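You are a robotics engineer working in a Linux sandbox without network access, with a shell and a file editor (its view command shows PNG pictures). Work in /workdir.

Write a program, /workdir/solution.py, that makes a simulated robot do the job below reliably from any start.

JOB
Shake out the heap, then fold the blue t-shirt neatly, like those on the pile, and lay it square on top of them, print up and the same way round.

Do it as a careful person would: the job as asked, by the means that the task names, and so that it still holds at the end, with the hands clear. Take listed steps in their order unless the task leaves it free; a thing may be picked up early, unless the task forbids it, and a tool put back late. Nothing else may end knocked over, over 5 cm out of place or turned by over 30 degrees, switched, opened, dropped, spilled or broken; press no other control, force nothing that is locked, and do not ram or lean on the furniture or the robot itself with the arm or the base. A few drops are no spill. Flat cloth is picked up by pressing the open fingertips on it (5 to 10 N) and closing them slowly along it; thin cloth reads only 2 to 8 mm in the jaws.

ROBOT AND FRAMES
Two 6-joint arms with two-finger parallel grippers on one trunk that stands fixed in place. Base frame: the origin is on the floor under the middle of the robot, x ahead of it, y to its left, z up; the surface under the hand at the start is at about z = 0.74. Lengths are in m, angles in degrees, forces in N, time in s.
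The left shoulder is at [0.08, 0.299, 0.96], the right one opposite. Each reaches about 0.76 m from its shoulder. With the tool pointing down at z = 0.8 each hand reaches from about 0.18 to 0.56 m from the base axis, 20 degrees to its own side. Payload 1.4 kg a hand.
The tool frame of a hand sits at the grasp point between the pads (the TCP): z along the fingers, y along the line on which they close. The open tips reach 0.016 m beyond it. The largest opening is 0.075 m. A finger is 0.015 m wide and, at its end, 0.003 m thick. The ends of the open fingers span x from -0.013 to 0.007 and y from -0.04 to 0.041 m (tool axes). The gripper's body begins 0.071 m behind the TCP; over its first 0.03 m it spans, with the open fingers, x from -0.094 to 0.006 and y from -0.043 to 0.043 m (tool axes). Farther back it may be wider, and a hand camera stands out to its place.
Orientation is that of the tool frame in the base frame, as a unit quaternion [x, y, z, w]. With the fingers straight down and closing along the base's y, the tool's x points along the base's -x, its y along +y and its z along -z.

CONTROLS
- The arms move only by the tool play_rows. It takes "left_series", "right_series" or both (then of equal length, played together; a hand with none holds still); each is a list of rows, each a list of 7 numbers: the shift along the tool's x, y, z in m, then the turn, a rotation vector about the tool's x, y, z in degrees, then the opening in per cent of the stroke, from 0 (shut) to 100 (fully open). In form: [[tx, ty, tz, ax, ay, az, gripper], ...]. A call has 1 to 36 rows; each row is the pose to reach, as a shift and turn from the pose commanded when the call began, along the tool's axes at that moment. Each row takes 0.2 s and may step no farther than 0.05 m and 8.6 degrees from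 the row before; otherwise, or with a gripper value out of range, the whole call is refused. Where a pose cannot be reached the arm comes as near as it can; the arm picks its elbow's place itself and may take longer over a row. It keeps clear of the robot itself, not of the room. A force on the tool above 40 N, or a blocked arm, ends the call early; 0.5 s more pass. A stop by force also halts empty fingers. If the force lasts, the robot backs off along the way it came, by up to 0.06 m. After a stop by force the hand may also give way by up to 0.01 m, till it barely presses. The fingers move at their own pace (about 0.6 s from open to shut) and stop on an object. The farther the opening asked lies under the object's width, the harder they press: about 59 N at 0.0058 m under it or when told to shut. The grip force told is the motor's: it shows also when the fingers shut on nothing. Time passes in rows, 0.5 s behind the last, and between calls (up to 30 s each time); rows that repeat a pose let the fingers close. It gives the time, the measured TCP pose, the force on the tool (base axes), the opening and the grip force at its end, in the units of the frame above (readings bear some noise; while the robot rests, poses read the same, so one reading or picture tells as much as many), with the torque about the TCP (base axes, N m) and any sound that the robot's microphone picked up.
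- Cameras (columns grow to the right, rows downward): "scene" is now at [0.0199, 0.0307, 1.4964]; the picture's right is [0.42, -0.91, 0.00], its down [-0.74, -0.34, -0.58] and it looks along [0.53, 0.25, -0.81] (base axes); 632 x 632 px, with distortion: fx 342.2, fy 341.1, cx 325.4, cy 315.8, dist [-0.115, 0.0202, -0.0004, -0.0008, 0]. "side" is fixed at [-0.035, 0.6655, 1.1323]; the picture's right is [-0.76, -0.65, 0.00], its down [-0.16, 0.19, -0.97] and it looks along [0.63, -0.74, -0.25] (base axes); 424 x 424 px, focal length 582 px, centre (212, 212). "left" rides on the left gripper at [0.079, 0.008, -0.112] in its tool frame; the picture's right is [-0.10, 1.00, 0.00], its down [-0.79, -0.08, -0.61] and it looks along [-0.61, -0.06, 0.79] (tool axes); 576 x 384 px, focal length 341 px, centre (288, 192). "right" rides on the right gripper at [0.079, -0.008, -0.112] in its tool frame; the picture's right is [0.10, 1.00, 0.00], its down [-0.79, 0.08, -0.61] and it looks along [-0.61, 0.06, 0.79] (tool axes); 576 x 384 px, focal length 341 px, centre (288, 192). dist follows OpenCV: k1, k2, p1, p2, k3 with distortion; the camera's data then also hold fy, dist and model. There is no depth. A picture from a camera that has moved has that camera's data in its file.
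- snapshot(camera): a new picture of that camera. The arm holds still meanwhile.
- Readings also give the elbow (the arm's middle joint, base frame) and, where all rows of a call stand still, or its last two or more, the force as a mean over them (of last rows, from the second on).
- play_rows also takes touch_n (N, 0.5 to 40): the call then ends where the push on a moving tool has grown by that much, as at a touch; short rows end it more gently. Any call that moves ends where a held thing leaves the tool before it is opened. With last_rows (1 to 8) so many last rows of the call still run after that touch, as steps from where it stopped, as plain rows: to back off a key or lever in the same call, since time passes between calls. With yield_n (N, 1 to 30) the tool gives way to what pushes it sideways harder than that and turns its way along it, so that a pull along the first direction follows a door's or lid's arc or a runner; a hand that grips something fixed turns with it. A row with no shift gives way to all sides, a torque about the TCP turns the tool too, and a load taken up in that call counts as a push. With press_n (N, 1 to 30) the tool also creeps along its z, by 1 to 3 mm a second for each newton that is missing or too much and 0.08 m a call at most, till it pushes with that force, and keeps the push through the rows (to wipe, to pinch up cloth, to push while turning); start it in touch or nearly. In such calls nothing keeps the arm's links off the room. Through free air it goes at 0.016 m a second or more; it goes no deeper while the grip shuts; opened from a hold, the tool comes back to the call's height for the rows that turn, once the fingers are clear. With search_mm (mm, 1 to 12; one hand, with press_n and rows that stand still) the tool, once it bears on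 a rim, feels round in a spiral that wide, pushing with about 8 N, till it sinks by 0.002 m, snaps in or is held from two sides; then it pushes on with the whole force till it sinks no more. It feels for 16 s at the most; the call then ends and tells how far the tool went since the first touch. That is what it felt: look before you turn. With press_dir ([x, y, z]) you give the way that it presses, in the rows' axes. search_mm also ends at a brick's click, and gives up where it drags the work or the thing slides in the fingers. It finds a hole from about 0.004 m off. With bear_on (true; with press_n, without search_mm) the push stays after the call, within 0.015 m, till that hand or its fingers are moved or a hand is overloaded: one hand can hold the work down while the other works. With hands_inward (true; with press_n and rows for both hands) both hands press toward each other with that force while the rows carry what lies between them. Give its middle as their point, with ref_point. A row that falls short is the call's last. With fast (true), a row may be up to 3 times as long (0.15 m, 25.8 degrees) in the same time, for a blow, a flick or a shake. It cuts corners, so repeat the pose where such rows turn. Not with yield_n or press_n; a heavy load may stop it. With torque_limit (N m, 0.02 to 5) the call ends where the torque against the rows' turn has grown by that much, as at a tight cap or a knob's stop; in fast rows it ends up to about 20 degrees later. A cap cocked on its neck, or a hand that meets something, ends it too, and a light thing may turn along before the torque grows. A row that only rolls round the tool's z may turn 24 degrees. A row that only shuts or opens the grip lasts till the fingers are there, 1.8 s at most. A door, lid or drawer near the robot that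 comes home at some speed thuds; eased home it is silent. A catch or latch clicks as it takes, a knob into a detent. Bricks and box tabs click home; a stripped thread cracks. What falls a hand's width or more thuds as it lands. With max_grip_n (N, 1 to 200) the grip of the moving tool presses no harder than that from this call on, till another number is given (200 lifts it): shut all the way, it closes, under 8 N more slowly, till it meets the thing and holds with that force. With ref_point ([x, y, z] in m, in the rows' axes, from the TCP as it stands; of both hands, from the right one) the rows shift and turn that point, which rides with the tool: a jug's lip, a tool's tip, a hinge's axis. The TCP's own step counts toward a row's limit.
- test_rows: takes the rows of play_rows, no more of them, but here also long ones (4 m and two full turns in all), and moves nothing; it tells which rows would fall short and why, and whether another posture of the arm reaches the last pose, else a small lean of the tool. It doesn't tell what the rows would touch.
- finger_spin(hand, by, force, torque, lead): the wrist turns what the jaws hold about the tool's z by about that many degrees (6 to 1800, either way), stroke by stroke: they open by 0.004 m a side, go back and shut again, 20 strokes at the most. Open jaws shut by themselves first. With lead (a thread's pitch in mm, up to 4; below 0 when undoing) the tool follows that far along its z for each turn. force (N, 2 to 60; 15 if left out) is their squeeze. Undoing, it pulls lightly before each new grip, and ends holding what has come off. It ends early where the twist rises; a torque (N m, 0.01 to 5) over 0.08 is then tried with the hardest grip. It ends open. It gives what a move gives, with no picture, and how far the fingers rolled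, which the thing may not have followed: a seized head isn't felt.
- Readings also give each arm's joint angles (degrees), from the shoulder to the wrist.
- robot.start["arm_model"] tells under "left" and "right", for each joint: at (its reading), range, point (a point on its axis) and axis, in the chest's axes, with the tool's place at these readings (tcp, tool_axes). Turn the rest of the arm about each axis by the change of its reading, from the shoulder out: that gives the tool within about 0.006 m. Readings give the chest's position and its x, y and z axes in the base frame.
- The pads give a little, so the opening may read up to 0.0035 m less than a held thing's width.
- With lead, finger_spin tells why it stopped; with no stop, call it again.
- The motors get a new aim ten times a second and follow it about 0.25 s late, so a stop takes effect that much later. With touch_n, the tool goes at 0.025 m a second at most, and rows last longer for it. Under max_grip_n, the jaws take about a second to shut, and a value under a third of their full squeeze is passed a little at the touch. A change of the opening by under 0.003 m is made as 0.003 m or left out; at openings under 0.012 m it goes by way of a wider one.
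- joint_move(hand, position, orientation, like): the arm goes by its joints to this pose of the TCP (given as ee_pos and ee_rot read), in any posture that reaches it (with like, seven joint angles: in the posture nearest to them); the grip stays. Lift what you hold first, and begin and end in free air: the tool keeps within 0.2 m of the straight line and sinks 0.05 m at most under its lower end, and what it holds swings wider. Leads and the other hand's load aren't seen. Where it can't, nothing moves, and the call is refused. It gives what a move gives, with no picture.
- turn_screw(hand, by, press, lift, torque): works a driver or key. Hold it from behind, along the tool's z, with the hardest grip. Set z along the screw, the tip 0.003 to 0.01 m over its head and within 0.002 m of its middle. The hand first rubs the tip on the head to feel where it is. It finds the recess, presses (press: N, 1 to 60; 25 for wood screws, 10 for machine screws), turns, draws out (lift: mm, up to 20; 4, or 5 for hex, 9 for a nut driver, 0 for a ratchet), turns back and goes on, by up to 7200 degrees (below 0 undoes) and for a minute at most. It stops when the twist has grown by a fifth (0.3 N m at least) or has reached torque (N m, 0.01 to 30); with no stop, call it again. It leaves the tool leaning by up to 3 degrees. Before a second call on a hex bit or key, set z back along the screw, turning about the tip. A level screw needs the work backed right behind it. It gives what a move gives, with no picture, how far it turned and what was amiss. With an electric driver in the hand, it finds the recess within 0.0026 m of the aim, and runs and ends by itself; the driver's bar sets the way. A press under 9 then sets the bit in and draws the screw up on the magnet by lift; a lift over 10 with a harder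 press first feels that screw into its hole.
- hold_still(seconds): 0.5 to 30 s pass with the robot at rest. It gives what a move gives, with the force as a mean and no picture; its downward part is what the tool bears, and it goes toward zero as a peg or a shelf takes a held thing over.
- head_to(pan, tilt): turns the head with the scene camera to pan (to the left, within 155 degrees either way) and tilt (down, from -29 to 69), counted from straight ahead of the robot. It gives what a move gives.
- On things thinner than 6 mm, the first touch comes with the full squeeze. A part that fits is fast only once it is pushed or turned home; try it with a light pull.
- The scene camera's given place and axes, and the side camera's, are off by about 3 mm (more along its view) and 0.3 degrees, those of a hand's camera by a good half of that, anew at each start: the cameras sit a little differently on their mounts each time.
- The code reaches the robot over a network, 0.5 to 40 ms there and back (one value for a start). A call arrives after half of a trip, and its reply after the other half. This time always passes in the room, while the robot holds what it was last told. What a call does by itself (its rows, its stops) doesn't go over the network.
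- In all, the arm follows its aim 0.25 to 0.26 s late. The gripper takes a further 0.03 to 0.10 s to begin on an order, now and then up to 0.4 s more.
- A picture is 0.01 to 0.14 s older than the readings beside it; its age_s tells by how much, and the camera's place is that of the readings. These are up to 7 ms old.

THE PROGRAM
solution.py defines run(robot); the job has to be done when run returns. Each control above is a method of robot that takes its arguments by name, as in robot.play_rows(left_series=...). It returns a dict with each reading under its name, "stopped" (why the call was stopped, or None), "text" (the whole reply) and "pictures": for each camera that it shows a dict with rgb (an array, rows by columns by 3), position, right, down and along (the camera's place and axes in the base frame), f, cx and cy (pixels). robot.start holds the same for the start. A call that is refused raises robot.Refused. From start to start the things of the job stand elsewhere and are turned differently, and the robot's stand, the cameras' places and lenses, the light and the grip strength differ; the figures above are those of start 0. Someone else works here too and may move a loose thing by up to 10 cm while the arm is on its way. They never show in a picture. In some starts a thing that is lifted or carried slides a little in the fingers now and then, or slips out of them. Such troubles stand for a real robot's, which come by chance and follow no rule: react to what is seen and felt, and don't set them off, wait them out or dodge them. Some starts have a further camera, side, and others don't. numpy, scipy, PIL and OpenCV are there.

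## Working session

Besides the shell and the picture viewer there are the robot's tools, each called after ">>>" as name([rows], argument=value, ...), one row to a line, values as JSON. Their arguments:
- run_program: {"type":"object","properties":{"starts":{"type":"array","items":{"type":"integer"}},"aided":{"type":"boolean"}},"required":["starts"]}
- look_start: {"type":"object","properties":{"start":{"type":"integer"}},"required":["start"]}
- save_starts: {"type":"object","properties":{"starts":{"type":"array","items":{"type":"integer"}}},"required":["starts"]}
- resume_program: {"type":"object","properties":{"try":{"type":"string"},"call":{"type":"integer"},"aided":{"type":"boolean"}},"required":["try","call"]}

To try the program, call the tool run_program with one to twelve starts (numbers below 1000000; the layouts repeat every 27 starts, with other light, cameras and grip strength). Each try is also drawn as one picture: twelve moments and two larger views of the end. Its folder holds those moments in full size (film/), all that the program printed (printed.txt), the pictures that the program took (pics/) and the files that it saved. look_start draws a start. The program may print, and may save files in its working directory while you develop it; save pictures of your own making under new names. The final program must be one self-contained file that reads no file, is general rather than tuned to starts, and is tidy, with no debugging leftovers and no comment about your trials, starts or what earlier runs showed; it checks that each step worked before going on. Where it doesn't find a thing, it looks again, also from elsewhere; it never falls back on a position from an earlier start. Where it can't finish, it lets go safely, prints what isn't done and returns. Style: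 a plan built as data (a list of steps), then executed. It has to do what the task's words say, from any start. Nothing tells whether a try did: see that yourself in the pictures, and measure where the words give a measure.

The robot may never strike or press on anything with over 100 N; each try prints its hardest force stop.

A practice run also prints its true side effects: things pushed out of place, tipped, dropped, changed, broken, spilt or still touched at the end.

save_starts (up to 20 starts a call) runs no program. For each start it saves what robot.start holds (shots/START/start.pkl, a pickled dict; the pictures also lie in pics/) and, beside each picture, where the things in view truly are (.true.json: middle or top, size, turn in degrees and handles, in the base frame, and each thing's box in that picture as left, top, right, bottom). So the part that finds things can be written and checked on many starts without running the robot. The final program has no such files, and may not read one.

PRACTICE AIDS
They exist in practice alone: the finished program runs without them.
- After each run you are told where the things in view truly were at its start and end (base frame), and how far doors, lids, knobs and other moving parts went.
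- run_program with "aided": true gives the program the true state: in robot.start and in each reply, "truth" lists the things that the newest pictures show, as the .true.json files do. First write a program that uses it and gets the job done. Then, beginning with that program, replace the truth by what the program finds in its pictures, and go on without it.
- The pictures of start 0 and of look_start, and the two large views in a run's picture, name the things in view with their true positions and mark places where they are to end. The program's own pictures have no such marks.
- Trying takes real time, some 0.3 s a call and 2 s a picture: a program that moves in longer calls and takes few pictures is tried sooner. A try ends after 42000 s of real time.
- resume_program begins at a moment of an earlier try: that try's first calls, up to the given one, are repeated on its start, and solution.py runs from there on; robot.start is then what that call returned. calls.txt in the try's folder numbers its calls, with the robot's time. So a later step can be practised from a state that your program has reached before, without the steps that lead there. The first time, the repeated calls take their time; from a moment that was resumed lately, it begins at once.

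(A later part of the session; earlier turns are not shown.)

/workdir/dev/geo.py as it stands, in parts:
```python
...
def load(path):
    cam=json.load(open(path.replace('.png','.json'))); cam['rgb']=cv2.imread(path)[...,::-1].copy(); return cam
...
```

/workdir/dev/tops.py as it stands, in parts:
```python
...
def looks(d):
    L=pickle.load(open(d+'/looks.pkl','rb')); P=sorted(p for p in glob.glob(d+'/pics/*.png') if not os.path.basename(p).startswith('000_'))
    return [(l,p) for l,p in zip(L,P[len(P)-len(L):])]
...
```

View /workdir/tmp/a.jpg

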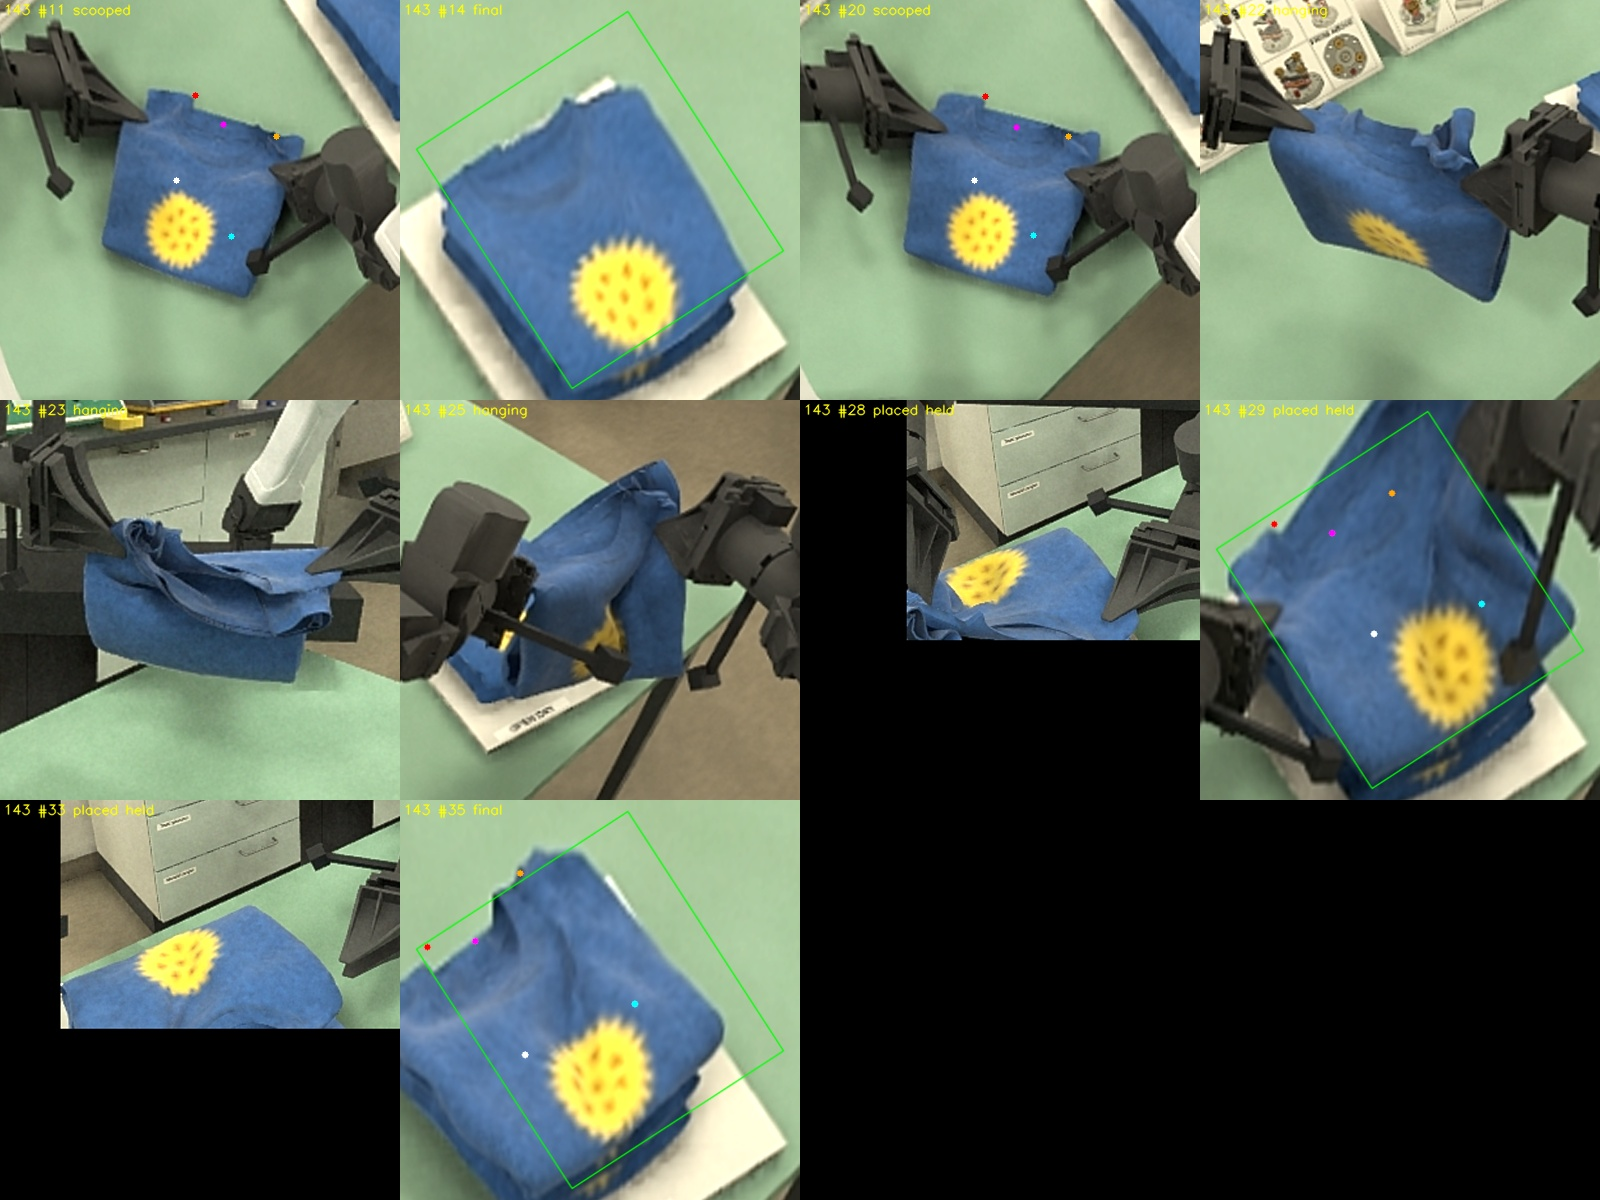

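```bash
cd /workdir; grep -E "^  pile|STEP|stack|^  packet" runs/034_start143/log.txt; python3 - <<'EOF'
import pickle,glob,numpy as np
for d in sorted(glob.glob('/workdir/runs/0[123]*')):
    try: L=pickle.load(open(d+'/looks.pkl','rb'))
    except Exception: continue
    last={}
    for l in L:
        for t in l['truth'] or []:
            if t['name']=='blue t-shirt': continue
            k=t['name']+str(round(t['centre'][2],2)); c=np.array(t['centre'][:2])
            if k in last and np.linalg.norm(c-last[k][0])>0.004: print(d[-12:],k,'#',last[k][1],'->',l['n'],l['tag'],last[k][0],c,t['yaw'])
            last[k]=(c,l['n'])
EOF
grep -A22 "STEP lay it" runs/034_start143/log.txt | head -24 | cut -c1-150
```

```text
STEP find the pile and the shirt t 218.5
  pile (array([ 0.708, -0.131]), 31.706462325871485)
  packet [0.483 0.17 ] -20.352863121437956 [0.243 0.231] fill 0.93 out 0.003 [-0.06   0.004]
STEP lay it on the pile t 220.1
  packet [0.475 0.166] -19.18323690541702 [0.24  0.232] fill 0.93 out 0.003 [-0.06   0.004]
STEP lay it on the pile t 235.3
  stack [-0.015  0.025] [0.021 0.076] sun 0.0056 [0.007 0.026]
s/023_start0 folded blue t-shirt0.78 # 84 -> 87 final [ 0.491 -0.302] [ 0.491 -0.297] -84.0
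s/023_start0 folded blue t-shirt0.76 # 84 -> 87 final [ 0.485 -0.297] [ 0.484 -0.293] -87.0
028_start143 folded blue t-shirt0.76 # 56 -> 64 sight [ 0.699 -0.125] [ 0.703 -0.129] -60.0
028_start143 folded blue t-shirt0.78 # 56 -> 64 sight [ 0.707 -0.126] [ 0.711 -0.129] -57.0
028_start148 folded blue t-shirt0.76 # 56 -> 64 sight [ 0.71  -0.136] [ 0.727 -0.143] -53.0
028_start148 folded blue t-shirt0.78 # 56 -> 64 sight [ 0.719 -0.136] [ 0.738 -0.145] -51.0
028_start158 folded blue t-shirt0.76 # 54 -> 62 sight [ 0.715 -0.09 ] [ 0.721 -0.094] -58.0
028_start158 folded blue t-shirt0.78 # 54 -> 62 sight [ 0.723 -0.091] [ 0.729 -0.095] -56.0
033_start143 folded blue t-shirt0.78 # 53 -> 55 placed held [ 0.711 -0.129] [ 0.69  -0.088] -55.0
033_start143 folded blue t-shirt0.76 # 53 -> 55 placed held [ 0.703 -0.129] [ 0.682 -0.088] -57.0
034_start143 folded blue t-shirt0.78 # 31 -> 33 placed held [ 0.711 -0.129] [ 0.695 -0.085] -52.0
034_start143 folded blue t-shirt0.76 # 31 -> 33 placed held [ 0.703 -0.129] [ 0.687 -0.085] -54.0
STEP lay it on the pile t 220.1
  #6 t=224.1 real=204 rows=7
      l [0.564 0.265 0.86 ] y20 t0 b-62 err=[ 0  0 -1] F=[-11  -6   0] w=44.8
      r [0.484 0.049 0.86 ] y-60 t0 b62 err=[-17  -2  -5] F=[-5 -4  3] w=45.6
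  #7 t=225.8 real=205 rows=6
      l [0.558 0.281 0.755] y20 t0 b-62 err=[-4 -2  8] F=[-10  -5   4] w=44.8
      r [0.469 0.038 0.75 ] y-60 t0 b62 err=[-3  2 14] F=[-10  -7  10] w=45.2
  #8 t=226.6 real=206 rows=1
      l [0.558 0.281 0.748] y20 t0 b-62 err=[-3 -2 14] F=[-11  -5   5] w=44.8
      r [0.469 0.038 0.743] y-60 t0 b62 err=[-1  5 21] F=[-7 -5 11] w=45.2
  #9 t=230.1 real=237 rows=10
      l [0.582 0.213 0.734] y20 t0 b-62 err=[ 5  0 18] F=[-1  0  3] w=4.0
      r [0.532 0.074 0.736] y-60 t0 b62 err=[ 1  5 15] F=[-5 -2  5] w=6.6
  #10 t=231.1 real=248 rows=2
      l [0.573 0.238 0.758] y20 t0 b-62 err=[ 1 -5 -6] F=[10  2 -3] w=4.0
      r [0.508 0.06  0.76 ] y-60 t0 b62 err=[ 1  2 -6] F=[ 5  4 -5] w=6.6
  #11 LOOK scooped {'centre': [0.466, 0.162, 0.754], 'top_z': 0.779, 'own_corners': [[0.608, 0.169, 0.744], [0.553, 0.06, 0.761], [0.418, 0.12, 0.762]
  #12 t=232.8 real=264 rows=6
      l [0.601 0.313 0.808] y20 t6 b-62 err=[ 9  1 11] F=[-7 -3  3] w=22.0
      r [ 0.481 -0.015  0.81 ] y-60 t0 b62 err=[ 3  1 -8] F=[ 3  2 -1] w=22.6
TROUBLE the fingers do not catch all layers
  #13 t=235.3 real=268 rows=7
      l [0.17  0.55  0.965] y60 t5 b0 err=[ -1  -3 -10] F=[ 0  0 -3] w=38.0
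--
```

```bash
cd /workdir; grep -v LOOK runs/034_start143/log.txt | tail -19 | cut -c1-150; sed -n '/STEP fold its far/,/STEP fold its near/p' runs/028_start148/log.txt | grep -v LOOK | cut -c1-170; grep -E "^  pile|station" runs/028_start148/log.txt | cut -c1-200; python3 - <<'EOF'
import pickle
for d in ('034_start143','028_start148'):
  for l in pickle.load(open(f'/workdir/runs/{d}/looks.pkl','rb')):
    for t in l['truth'] or []:
        if 'board' in t['name']: print(d,l['n'],t['centre'],t['yaw'],end=' | ')
EOF
```

```text
      l [0.46  0.272 1.008] y21 t0 b-62 err=[ -3  -4 -13] F=[-1 -3 -4] w=4.8
      r [0.401 0.097 0.998] y61 t80 b15 err=[1 7 2] F=[ 1  4 -4] w=6.8
  #24 t=252.7 real=439 rows=14
      l [ 0.541 -0.122  1.008] y72 t0 b-62 err=[-4  0  5] F=[-7  6 -3] w=4.8
      r [ 0.638 -0.279  0.998] y14 t80 b15 err=[-10  16   0] F=[-9  3  0] w=6.8
  #26 t=255.7 real=480 rows=12
      l [ 0.705 -0.021  0.828] y72 t0 b-74 err=[-6 -3  0] F=[-9  2  4] w=4.8
      r [ 0.778 -0.176  0.883] y22 t68 b15 err=[-10   6  -2] F=[-17  -1  -2] w=6.6
  #27 t=256.7 real=494 rows=2
      l [ 0.71  -0.018  0.812] y72 t0 b-74 err=[-5 -6 10] F=[-9  2  5] w=4.8
      r [ 0.788 -0.182  0.882] y16 t68 b15 err=[-10  12  -1] F=[-19  -1   0] w=6.6
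  #32 t=258.8 real=518 rows=7
      l [0.668 0.05  0.862] y72 t0 b-74 err=[  3   0 -17] F=[ 6 -3 -3] w=22.8
      r [ 0.83  -0.25   0.932] y4 t80 b15 err=[-4  9  0] F=[-13  -1   0] w=22.6
  #34 t=261.1 real=530 rows=8
      l [0.17  0.55  0.965] y60 t5 b0 err=[17 -7  2] F=[-3 -4 -2] w=37.8
      r [ 0.17  -0.55   0.965] y-60 t5 b0 err=[  9 -12  -7] F=[-4  3 -2] w=37.6
  stack [-0.015  0.025] [0.021 0.076] sun 0.0056 [0.007 0.026]
END 261.1
STEP fold its far side in t 94.8
  grips {'left': array([0.308, 0.374]), 'right': array([ 0.42 , -0.036])} {'left': array([  0.304,   0.373,   0.728, -74.24 ,   5.   ,   0.   ]), 'right': array([  0.417,
  #51 t=98.4 real=1367 rows=13
      l [0.304 0.373 0.79 ] y-74 t5 b0 err=[2 5 7] F=[0 1 2] w=37.0
      r [ 0.417 -0.038  0.79 ] y106 t5 b0 err=[ 2  0 11] F=[0 1 2] w=37.5
  located [ 4. -6. -4.] [-1.  -2.8  3.3] cost 98 [364, 47, 0]
  located [ -0.  -9. -10.] [0.2 1.5 1.5] cost 72 [272, 0, 0]
  grips {'left': array([0.308, 0.374]), 'right': array([ 0.42 , -0.036])} {'left': array([  0.3  ,   0.379,   0.73 , -74.24 ,   5.   ,   0.   ]), 'right': array([  0.417,
  #54 t=101.8 real=1408 rows=7
      l [0.3   0.379 0.73 ] y-74 t5 b0 err=[12  3 11] F=[-2 -1 11] w=3.0
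      r [ 0.417 -0.029  0.732] y106 t5 b0 err=[ 7  0 12] F=[-3 -3  2] w=2.0
  #57 t=104.7 real=1456 rows=10
      l [0.182 0.265 1.125] y-34 t53 b15 err=[ 5  6 -6] F=[ 2 -1 -4] w=3.0
      r [ 0.328 -0.155  1.125] y110 t5 b-27 err=[ -2   8 -10] F=[-1  0 -4] w=2.0
  #59 t=109.3 real=1521 rows=20
      l [0.551 0.401 0.752] y-70 t5 b15 err=[-8 -5  2] F=[-8 -2  2] w=3.0
      r [ 0.704 -0.018  0.752] y110 t5 b-45 err=[-5  5 16] F=[-4 -2  8] w=2.0
  #60 t=110.8 real=1542 rows=4
      l [0.539 0.401 0.82 ] y-70 t5 b15 err=[ 4 -1 -9] F=[-3 -1  0] w=38.0
      r [ 0.676 -0.033  0.809] y110 t5 b-45 err=[  0   4 -15] F=[10  4 -2] w=38.0
  #61 t=113.5 real=1550 rows=11
      l [0.17  0.55  0.965] y60 t5 b0 err=[-1  5 -9] F=[ 0  1 -3] w=38.0
      r [ 0.17  -0.55   0.965] y-60 t5 b0 err=[-1 -4  1] F=[-4  3 -2] w=38.0
  station 0.3480000000000001 -0.039999999999999813 100.0 [-0.003  0.045  0.02   0.095  0.037 -0.005  0.086  0.287  0.108  0.402  0.014  0.069  0.409  0.119  0.36   0.003 
  station 0.3640000000000001 0.4560000000000006 -72.0 [0.043 0.047 0.004 0.056 0.017 0.044 0.137 0.071 0.393 0.01  0.022 0.065 0.152 0.003 0.453]
  station 0.3880000000000001 0.36800000000000055 -78.0 [ 0.091 -0.009  0.002  0.04  -0.004  0.07  -0.009  0.077  0.056  0.398  0.063  0.296  0.401 -0.014]
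  pile (array([ 0.74 , -0.151]), 36.33338962148156)
  collar 6.7 0.01484321439266216 -0.0039999999999998925
  one side misfit 0.0047 area 0.131 [0.462 0.417] -71.075 [ 0.015 -0.004]
  collar 2.4 0.010561343371868245 -0.025999999999999912
  strip [0.4   0.382] -71.0 [0.456 0.342] fill 0.84 False
STEP fold its near side in t 113.5
  station 0.3480000000000001 -0.04799999999999982 100.0 [-0.008  0.046  0.072  0.1    0.033  0.     0.092  0.292  0.108  0.408  0.014  0.067  0.409  0.121  0.36   0.007  0.357  0.026  0.502]
  station 0.3640000000000001 0.4480000000000006 -72.0 [ 0.043  0.047 -0.002  0.11   0.049  0.05   0.142  0.068  0.393  0.017  0.022  0.07   0.152  0.007  0.453]
  station 0.3720000000000001 0.36800000000000055 -70.0 [ 0.08  -0.006  0.03   0.064  0.033  0.077  0.003  0.069  0.005  0.436  0.048  0.326  0.381 -0.003]
  pile (array([ 0.724, -0.144]), 44.57056881625831)
  station 0.3480000000000001 -0.039999999999999813 100.0 [-0.003  0.045  0.02   0.095  0.037 -0.005  0.086  0.287  0.108  0.402  0.014  0.069  0.409  0.119  0.36   0.003  0.357  0.023  0.502]
  station 0.3640000000000001 0.4560000000000006 -72.0 [0.043 0.047 0.004 0.056 0.017 0.044 0.137 0.071 0.393 0.01  0.022 0.065 0.152 0.003 0.453]
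  station 0.3880000000000001 0.36800000000000055 -78.0 [ 0.091 -0.009  0.002  0.04  -0.004  0.07  -0.009  0.077  0.056  0.398  0.063  0.296  0.401 -0.014]
  pile (array([ 0.74 , -0.151]), 36.33338962148156)
034_start143 11 [0.697, -0.131, 0.746] -56.0 | 034_start143 20 [0.697, -0.131, 0.746] -56.0 | 034_start143 25 [0.697, -0.131, 0.746] -56.0 | 034_start143 28 [0.697, -0.131, 0.746] -56.0 | 034_start143 29 [0.697, -0.131, 0.746] -56.0 | 034_start143 30 [0.697, -0.131, 0.746] -56.0 | 034_start143 31 [0.697, -0.131, 0.746] -56.0 | 034_start143 33 [0.697, -0.131, 0.746] -56.0 | 028_start148 52 [0.71, -0.143, 0.746] -46.0 | 028_start148 53 [0.71, -0.143, 0.746] -46.0 | 028_start148 55 [0.71, -0.143, 0.746] -46.0 | 028_start148 56 [0.71, -0.143, 0.746] -46.0 | 028_start148 64 [0.71, -0.143, 0.746] -46.0 | 028_start148 65 [0.71, -0.143, 0.746] -46.0 | 028_start148 67 [0.71, -0.143, 0.746] -46.0 | 028_start148 69 [0.71, -0.143, 0.746] -46.0 | 028_start148 71 [0.71, -0.143, 0.746] -46.0 | 028_start148 72 [0.71, -0.143, 0.746] -46.0 | 028_start148 74 [0.71, -0.143, 0.746] -46.0 | 028_start148 77 [0.71, -0.143, 0.746] -46.0 | 028_start148 91 [0.71, -0.143, 0.746] -46.0 | 
```

```bash
cd /workdir; wc -l dev/p*.py dev/d_*.py solution.py; cat dev/p0_head.py dev/p1_arm.py
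```

```text
    15 dev/p0_head.py
   250 dev/p1_026_old.py
   243 dev/p1_027_old.py
   241 dev/p1_028_old.py
   251 dev/p1_arm.py
   235 dev/p1_five_old.py
   190 dev/p1_old.py
   332 dev/p2_027_old.py
   341 dev/p2_028_old.py
   264 dev/p2_old.py
   341 dev/p2_see.py
   419 dev/p3_017_old.py
   414 dev/p3_018_old.py
   432 dev/p3_020_old.py
   506 dev/p3_022_old.py
   566 dev/p3_026_old.py
   574 dev/p3_027_old.py
   700 dev/p3_028_old.py
   425 dev/p3_flap_old.py
   723 dev/p3_job.py
   382 dev/p3_shoulder_old.py
   406 dev/p3_side_old.py
    24 dev/pinches.py
    25 dev/d_exp1.py
    26 dev/d_exp2.py
    39 dev/d_log.py
     7 dev/d_resume.py
     8 dev/d_tail.py
  1386 solution.py
  9765 total
import itertools
import math

import cv2
import numpy as np
from scipy import ndimage
from scipy.optimize import least_squares
from scipy.spatial.distance import cdist
from scipy.spatial.transform import Rotation

TABLE, PILE_TOP = 0.74, 0.793
FOLDED, BOARD = np.array([0.244, 0.215]), np.array([0.30, 0.25])
HANDS = ("left", "right")


class Trouble(Exception):
    """A step did not work out."""


def heading(vector):
    return math.degrees(math.atan2(vector[1], vector[0]))


def unit(angle):
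    return np.array([math.cos(math.radians(angle)), math.sin(math.radians(angle))])


def wrap(angle):
    return (angle + 180) % 360 - 180


def distance(a, b):
    return float(np.linalg.norm(np.asarray(a) - b))


def to_base(origin, angle, points):
    """Points given along and to the left of a heading, in the base frame."""
    return origin + np.asarray(points) @ np.array([unit(angle), unit(angle + 90)])


def to_local(origin, angle, points):
    return (np.asarray(points) - origin) @ np.array([unit(angle), unit(angle + 90)]).T


# ---------------------------------------------------------------- arm geometry
# A pose is (x, y, z, yaw, tilt, bank): the fingertips are at x, y, z and pinch a ridge that runs along the heading yaw.
# The fingers lean from straight down by tilt toward that heading, and by bank about the ridge to its left.

SHOULDER = {"left": np.array([0.06, 0.3, 0.96]), "right": np.array([0.06, -0.3, 0.96])}
UPPER_ARM, FOREARM, FOREARM_BEND = 0.264, math.hypot(0.245, 0.06), math.atan2(0.06, 0.245)
JOINT_LOW, JOINT_HIGH = np.array([-140, -60, 6, -82, 10, -110]), np.array([140, 110, 164, 82, 170, 110])
PLATE_LOW, PLATE_HIGH = np.array([-0.3, -0.42, 0.765]), np.array([0.157, 0.42, 0.842])
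HAND_POINTS = np.array([[0, 0, -0.016], [-0.02, 0, -0.061], [-0.042, 0, -0.106], [-0.044, 0, -0.146], [0.079, 0, -0.128]])
RADII_AT_PLATE = np.array([0.04] * 4 + [0.069] * 2 + [0.033, 0.059, 0.059, 0.068, 0.058])
RADII_AT_PILE = np.array([0.04] * 6 + [-1, 0.018, 0.043, 0.044, 0.034])
RADII_AT_ARM = np.array([0.075, 0.051, 0.051, 0.051, 0.03, 0.064, 0.025, 0.028, 0.039, 0.044, 0.008])
PINCH_REACH, FINGERTIP, ARM_GAP = 0.675, 0.016, 0.035


def tool_axes(poses):
    return Rotation.from_euler("ZXY", poses[..., [3, 5, 4]] * [1, 1, -1] + [0, 0, 180], degrees=True).as_matrix()


def tool_frame(pose):
    """Place and axes of the tool frame at a pose."""
    axes = tool_axes(pose)
    return pose[:3] - FINGERTIP * axes[:, 2], axes


def pose_of(tip, turn):
    yaw, bank, pitch = turn.as_euler("ZXY", degrees=True)
    return np.array([*tip, yaw, wrap(180 - pitch), bank])


def blend(a, b, share):
    """The pose that lies this share of the shortest way from one pose to another."""
    first, last = (Rotation.from_matrix(tool_axes(pose)) for pose in (a, b))
    return pose_of((a + share * (b - a))[:3], Rotation.from_rotvec(share * (last * first.inv()).as_rotvec()) * first)


def turn_between(a, b):
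    """The most that the tool turns while its angles change evenly from one pose to another."""
    yaw, tilt, bank = (b - a)[3:6]
    return math.sqrt(yaw**2 + tilt**2 + bank**2 + max(0, *(-2 * yaw * tilt * math.sin(math.radians(pose[5])) for pose in (a, b))))


def solve_arm(hand, poses):
    """Joint angles, spare reach, and points along the forearm and hand."""
    axes = tool_axes(poses)
    x, y, z = np.moveaxis(axes, -1, 0)
    wrist = poses[:, :3] - 0.1823 * z - 0.044 * x - SHOULDER[hand]
    swing = np.arctan2(wrist[:, 1], wrist[:, 0])
    out, up = np.stack([np.cos(swing), np.sin(swing), 0 * swing], axis=-1), np.array([0.0, 0.0, 1.0])
    aside = np.arcsin(np.clip(z[:, 1] * out[:, 0] - z[:, 0] * out[:, 1], -1, 1))
    pitch = np.arctan2(-z[:, 2], (z * out).sum(axis=1))
    r, h = (wrist * out).sum(axis=1) - 0.02 - 0.074 * np.cos(pitch), wrist[:, 2] + 0.074 * np.sin(pitch)
    d = np.clip(np.hypot(r, h), 0.02, UPPER_ARM + FOREARM - 1e-6)
    upper = np.arctan2(h, r) + np.arccos((UPPER_ARM**2 + d * d - FOREARM**2) / (2 * UPPER_ARM * d))
    fore = upper - np.arccos((d * d - UPPER_ARM**2 - FOREARM**2) / (2 * UPPER_ARM * FOREARM)) - FOREARM_BEND
    level = -out * np.sin(pitch)[:, None] - up * np.cos(pitch)[:, None]
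    roll = np.arctan2(-(y * level).sum(axis=1), (x * level).sum(axis=1))
    joints = np.degrees(np.stack([swing, np.pi / 2 - upper, upper - fore, pitch + fore, np.pi / 2 + aside, roll], axis=-1))
    elbow = out * (0.02 + UPPER_ARM * np.cos(upper))[:, None] + up * UPPER_ARM * np.sin(upper)[:, None]
    forearm_end = out * (r + 0.02)[:, None] + up * h[:, None]
    arm = np.stack([elbow + t * (forearm_end - elbow) for t in (0, 0.25, 0.5, 0.75, 1)] + [wrist], axis=1)
    points = np.concatenate([SHOULDER[hand] + arm, poses[:, None, :3] + np.einsum("kj,nij->nki", HAND_POINTS, axes)], axis=1)
    return joints, UPPER_ARM + FOREARM - np.hypot(r, h), points


def arm_gaps(left_poses, right_poses):
    """The gap between the arms for each left pose (rows) with each right pose (columns)."""
    left, right = solve_arm("left", left_poses)[2], solve_arm("right", right_poses)[2]
    gaps = cdist(left.reshape(-1, 3), right.reshape(-1, 3)).reshape(*left.shape[:2], *right.shape[:2])
    return (gaps - RADII_AT_ARM[:, None, None] - RADII_AT_ARM).min(axis=(1, 3))


TURNS = np.array(sorted(((0, 0, 0, yaw, tilt, 0) for yaw in range(-120, 121, 6) for tilt in range(-120, 121, 3)), key=np.linalg.norm), float)
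BANKED_TURNS = np.array(sorted(itertools.product([0], [0], [0, 0.015, 0.03], *[range(-60, 61, 6)] * 3), key=lambda turn: math.hypot(1200 * turn[2], *turn[3:])))


def facing(hand, point, z, tilt=8.0, yaw=None):
    """A pose over a point with the hand facing away from its shoulder, or turned from there toward yaw."""
    away = heading(np.asarray(point[:2]) - SHOULDER[hand][:2])
    return np.array([point[0], point[1], z, away + (0 if yaw is None else np.clip(yaw - away, -95, 95)), tilt, 0])


# ---------------------------------------------------------------- moving

class Arms:
    """Plays paths of poses and keeps track of what each hand was last told."""

    def __init__(self, robot):
        self.robot, self.reading = robot, robot.start
        self.pose, self.frame, self.unsure, self.pile, self.pile_top = {}, {}, set(), None, PILE_TOP
        self.opening = {hand: 100.0 if self.width(hand) > 0.01 else 0.0 for hand in HANDS}
        for hand in HANDS:
            self.adopt_reading(hand)

    def position(self, hand):
        return self.reading[hand + "_ee_pos"] + Rotation.from_quat(self.reading[hand + "_ee_rot"]).apply([0, 0, FINGERTIP])

    def width(self, hand):
        return self.reading[hand + "_gripper_width"]

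    def holds(self, hand):
        return self.opening[hand] < 10 and self.width(hand) > 0.0007

    def adopt_reading(self, hand):
        turn = Rotation.from_quat(self.reading[hand + "_ee_rot"])
        self.pose[hand] = pose_of(self.position(hand), turn)
        self.frame[hand] = (np.array(self.reading[hand + "_ee_pos"]), turn.as_matrix())
        self.unsure.add(hand)

    def anchor(self, hand):
        """Tells a hand its pose outright, so that later shifts start from a known place."""
        place, axes = self.frame[hand]
        self.reading = self.robot.joint_move(hand=hand, position=place.tolist(), orientation=Rotation.from_matrix(axes).as_quat().tolist())
        self.unsure.discard(hand)

    def allowed(self, hand, poses):
        """Which poses are in reach and keep the hand off table, pile, base plate and its own shoulder."""
        joints, spare, points = solve_arm(hand, poses)
        to_plate = np.linalg.norm(points - np.clip(points, PLATE_LOW, PLATE_HIGH), axis=-1) - RADII_AT_PLATE
        heights = points[..., 2] + np.maximum(TABLE - poses[:, 2:3], 0)
        beside_pile = np.linalg.norm((np.abs(to_local(*self.pile, points[..., :2])) - FOLDED / 2).clip(0), axis=-1) if self.pile else 1
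        to_pile = np.hypot(beside_pile, (heights - self.pile_top).clip(0)) - RADII_AT_PILE
        return ((spare > 0.006) & (np.abs(poses[:, 4] - 55) < 71) & (np.abs(poses[:, 5]) < 85) & np.all((joints > JOINT_LOW) & (joints < JOINT_HIGH), axis=1)
                & (to_plate.min(axis=1) > 0.008) & (to_pile.min(axis=1) > 0) & (heights[:, -1] > TABLE + 0.038)
                & (np.linalg.norm(points[:, 4:] - SHOULDER[hand], axis=-1).min(axis=1) > 0.12))

    def near_poses(self, hand, pose, count):
        """Some allowed poses at this place, the least turned first; if there are none, at the nearest place with some."""
        pose, turns = np.array(pose, float), BANKED_TURNS if abs(pose[5]) > 5 else TURNS
        for _ in range(40):
            options = np.empty((0, 6))
            for some in np.split(turns, [200, 1000]):
                options = np.vstack([options, (pose + some)[self.allowed(hand, pose + some)]])
                if len(options) >= count:
                    break
            if len(options):
                return options[:count]
            away = pose[:2] - SHOULDER[hand][:2]
            pose[:2] += 0.006 * (-away / np.linalg.norm(away) if np.linalg.norm(away) > 0.5 else unit(0))
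        raise Trouble(f"the {hand} hand cannot reach its place")

    def resolved(self, wishes):
        """Allowed poses near the wished ones that keep the arms apart, and the gap between the arms."""
        poses = {hand: np.array(wishes.get(hand, self.pose[hand]), float)[None] for hand in HANDS}
        if all(self.allowed(hand, poses[hand])[0] for hand in wishes) and arm_gaps(*poses.values()) > ARM_GAP:
            return {hand: poses[hand][0] for hand in wishes}, ARM_GAP
        for count, stride in ((6, 1), (60, 1), (300, 5)):
            left, right = (self.near_poses(hand, poses[hand][0], count)[::stride] if hand in wishes else poses[hand] for hand in HANDS)
            gaps = arm_gaps(left, right)
            if gaps.max() > ARM_GAP:
                break
        turned = [np.linalg.norm((some - poses[hand])[:, 3:], axis=1) for hand, some in zip(HANDS, (left, right))]
        cost = np.hypot(turned[0][:, None], turned[1]) + 3000 * np.maximum(ARM_GAP - gaps, 0)
        i, j = np.unravel_index(np.argmin(cost), cost.shape)
        return {hand: pose for hand, pose in zip(HANDS, (left[i], right[j])) if hand in wishes}, gaps[i, j]

    def rows_through(self, paths, step, turn):
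        """Pose and opening of each hand, row by row, along waypoints (pose, opening); None keeps what was."""
        def needed(a, b):
            return max(1, *(math.ceil(max(distance(a[hand][:3], b[hand][:3]) / step, turn_between(a[hand], b[hand]) / turn) - 0.03)
                            for hand in a))

        def settled(row):
            poses = self.resolved({hand: state[:6] for hand, state in row.items()})[0]
            return {hand: np.append(poses[hand], row[hand][6]) for hand in row}

        def between(a, b, count):
            return [{hand: a[hand] + (b[hand] - a[hand]) * k / count for hand in a} for k in range(1, count + 1)]

        rows = [{hand: np.append(self.pose[hand], self.opening[hand]) for hand in paths}]
        for waypoint in zip(*paths.values()):
            goal = {hand: np.append(rows[-1][hand][:6] if pose is None else pose, rows[-1][hand][6] if opening is None else opening)
                    for hand, (pose, opening) in zip(paths, waypoint)}
            if all(pose is None for pose, _ in waypoint):
                rows.append(goal)
                continue
            goal = settled(goal)
            for row in [settled(row) for row in between(rows[-1], goal, needed(rows[-1], goal))[:-1]] + [goal]:
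                rows += between(rows[-1], row, needed(rows[-1], row))
        return rows[1:]

    def play(self, paths, speed=0.225):
        """Moves the named hands together through their waypoints."""
        fast, shortfalls = speed > 0.24, 0
        limits = speed * 0.2, min(24.0, 34 * speed) if fast else 8.0
        rows = self.rows_through(paths, *limits)
        while rows:
            played = self.play_rows(rows[:36], fast)
            rows = rows[played:]
            if self.reading["stopped"]:
                raise Trouble(self.reading["stopped"])
            if "out of reach" in self.reading["text"]:
                shortfalls += 1
                if shortfalls > 4:
                    raise Trouble("an arm keeps falling short of its path")
                rows = self.rows_through({hand: [(row[hand][:6], row[hand][6]) for row in rows] for hand in paths}, *limits)

    def play_rows(self, rows, fast):
        """Plays rows in one call and returns how many of them were played."""
        series = {}
        for hand in rows[0]:
            origin, axes = self.frame[hand]
            series[hand + "_series"] = [
                [*((tool_frame(row[hand])[0] - origin) @ axes).tolist(),
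                 *Rotation.from_matrix(axes.T @ tool_axes(row[hand])).as_rotvec(degrees=True).tolist(),
                 float(np.clip(row[hand][6], 0, 100))] for row in rows]
        self.reading = self.robot.play_rows(**series, fast=fast)
        cut_short = self.reading["stopped"] or "out of reach" in self.reading["text"]
        last = len(rows) - 1
        if cut_short:
            last = int(np.argmin([sum(distance(row[hand][:3], self.position(hand)) for hand in row) for row in rows]))
        for hand, state in rows[last].items():
            self.pose[hand], self.opening[hand], self.frame[hand] = state[:6].copy(), state[6], tool_frame(state)
        log_move(self, rows[0], rows)  # DEV
        if cut_short:
            for hand in rows[0]:
                self.adopt_reading(hand)
        return last + 1

    def shifted(self, hand, up=0.0, back=0.0):
        """The hand's pose, raised and drawn back along the fingers."""
        return self.pose[hand] + [*([0, 0, up] - back * tool_axes(self.pose[hand])[:, 2]), 0, 0, 0]
```

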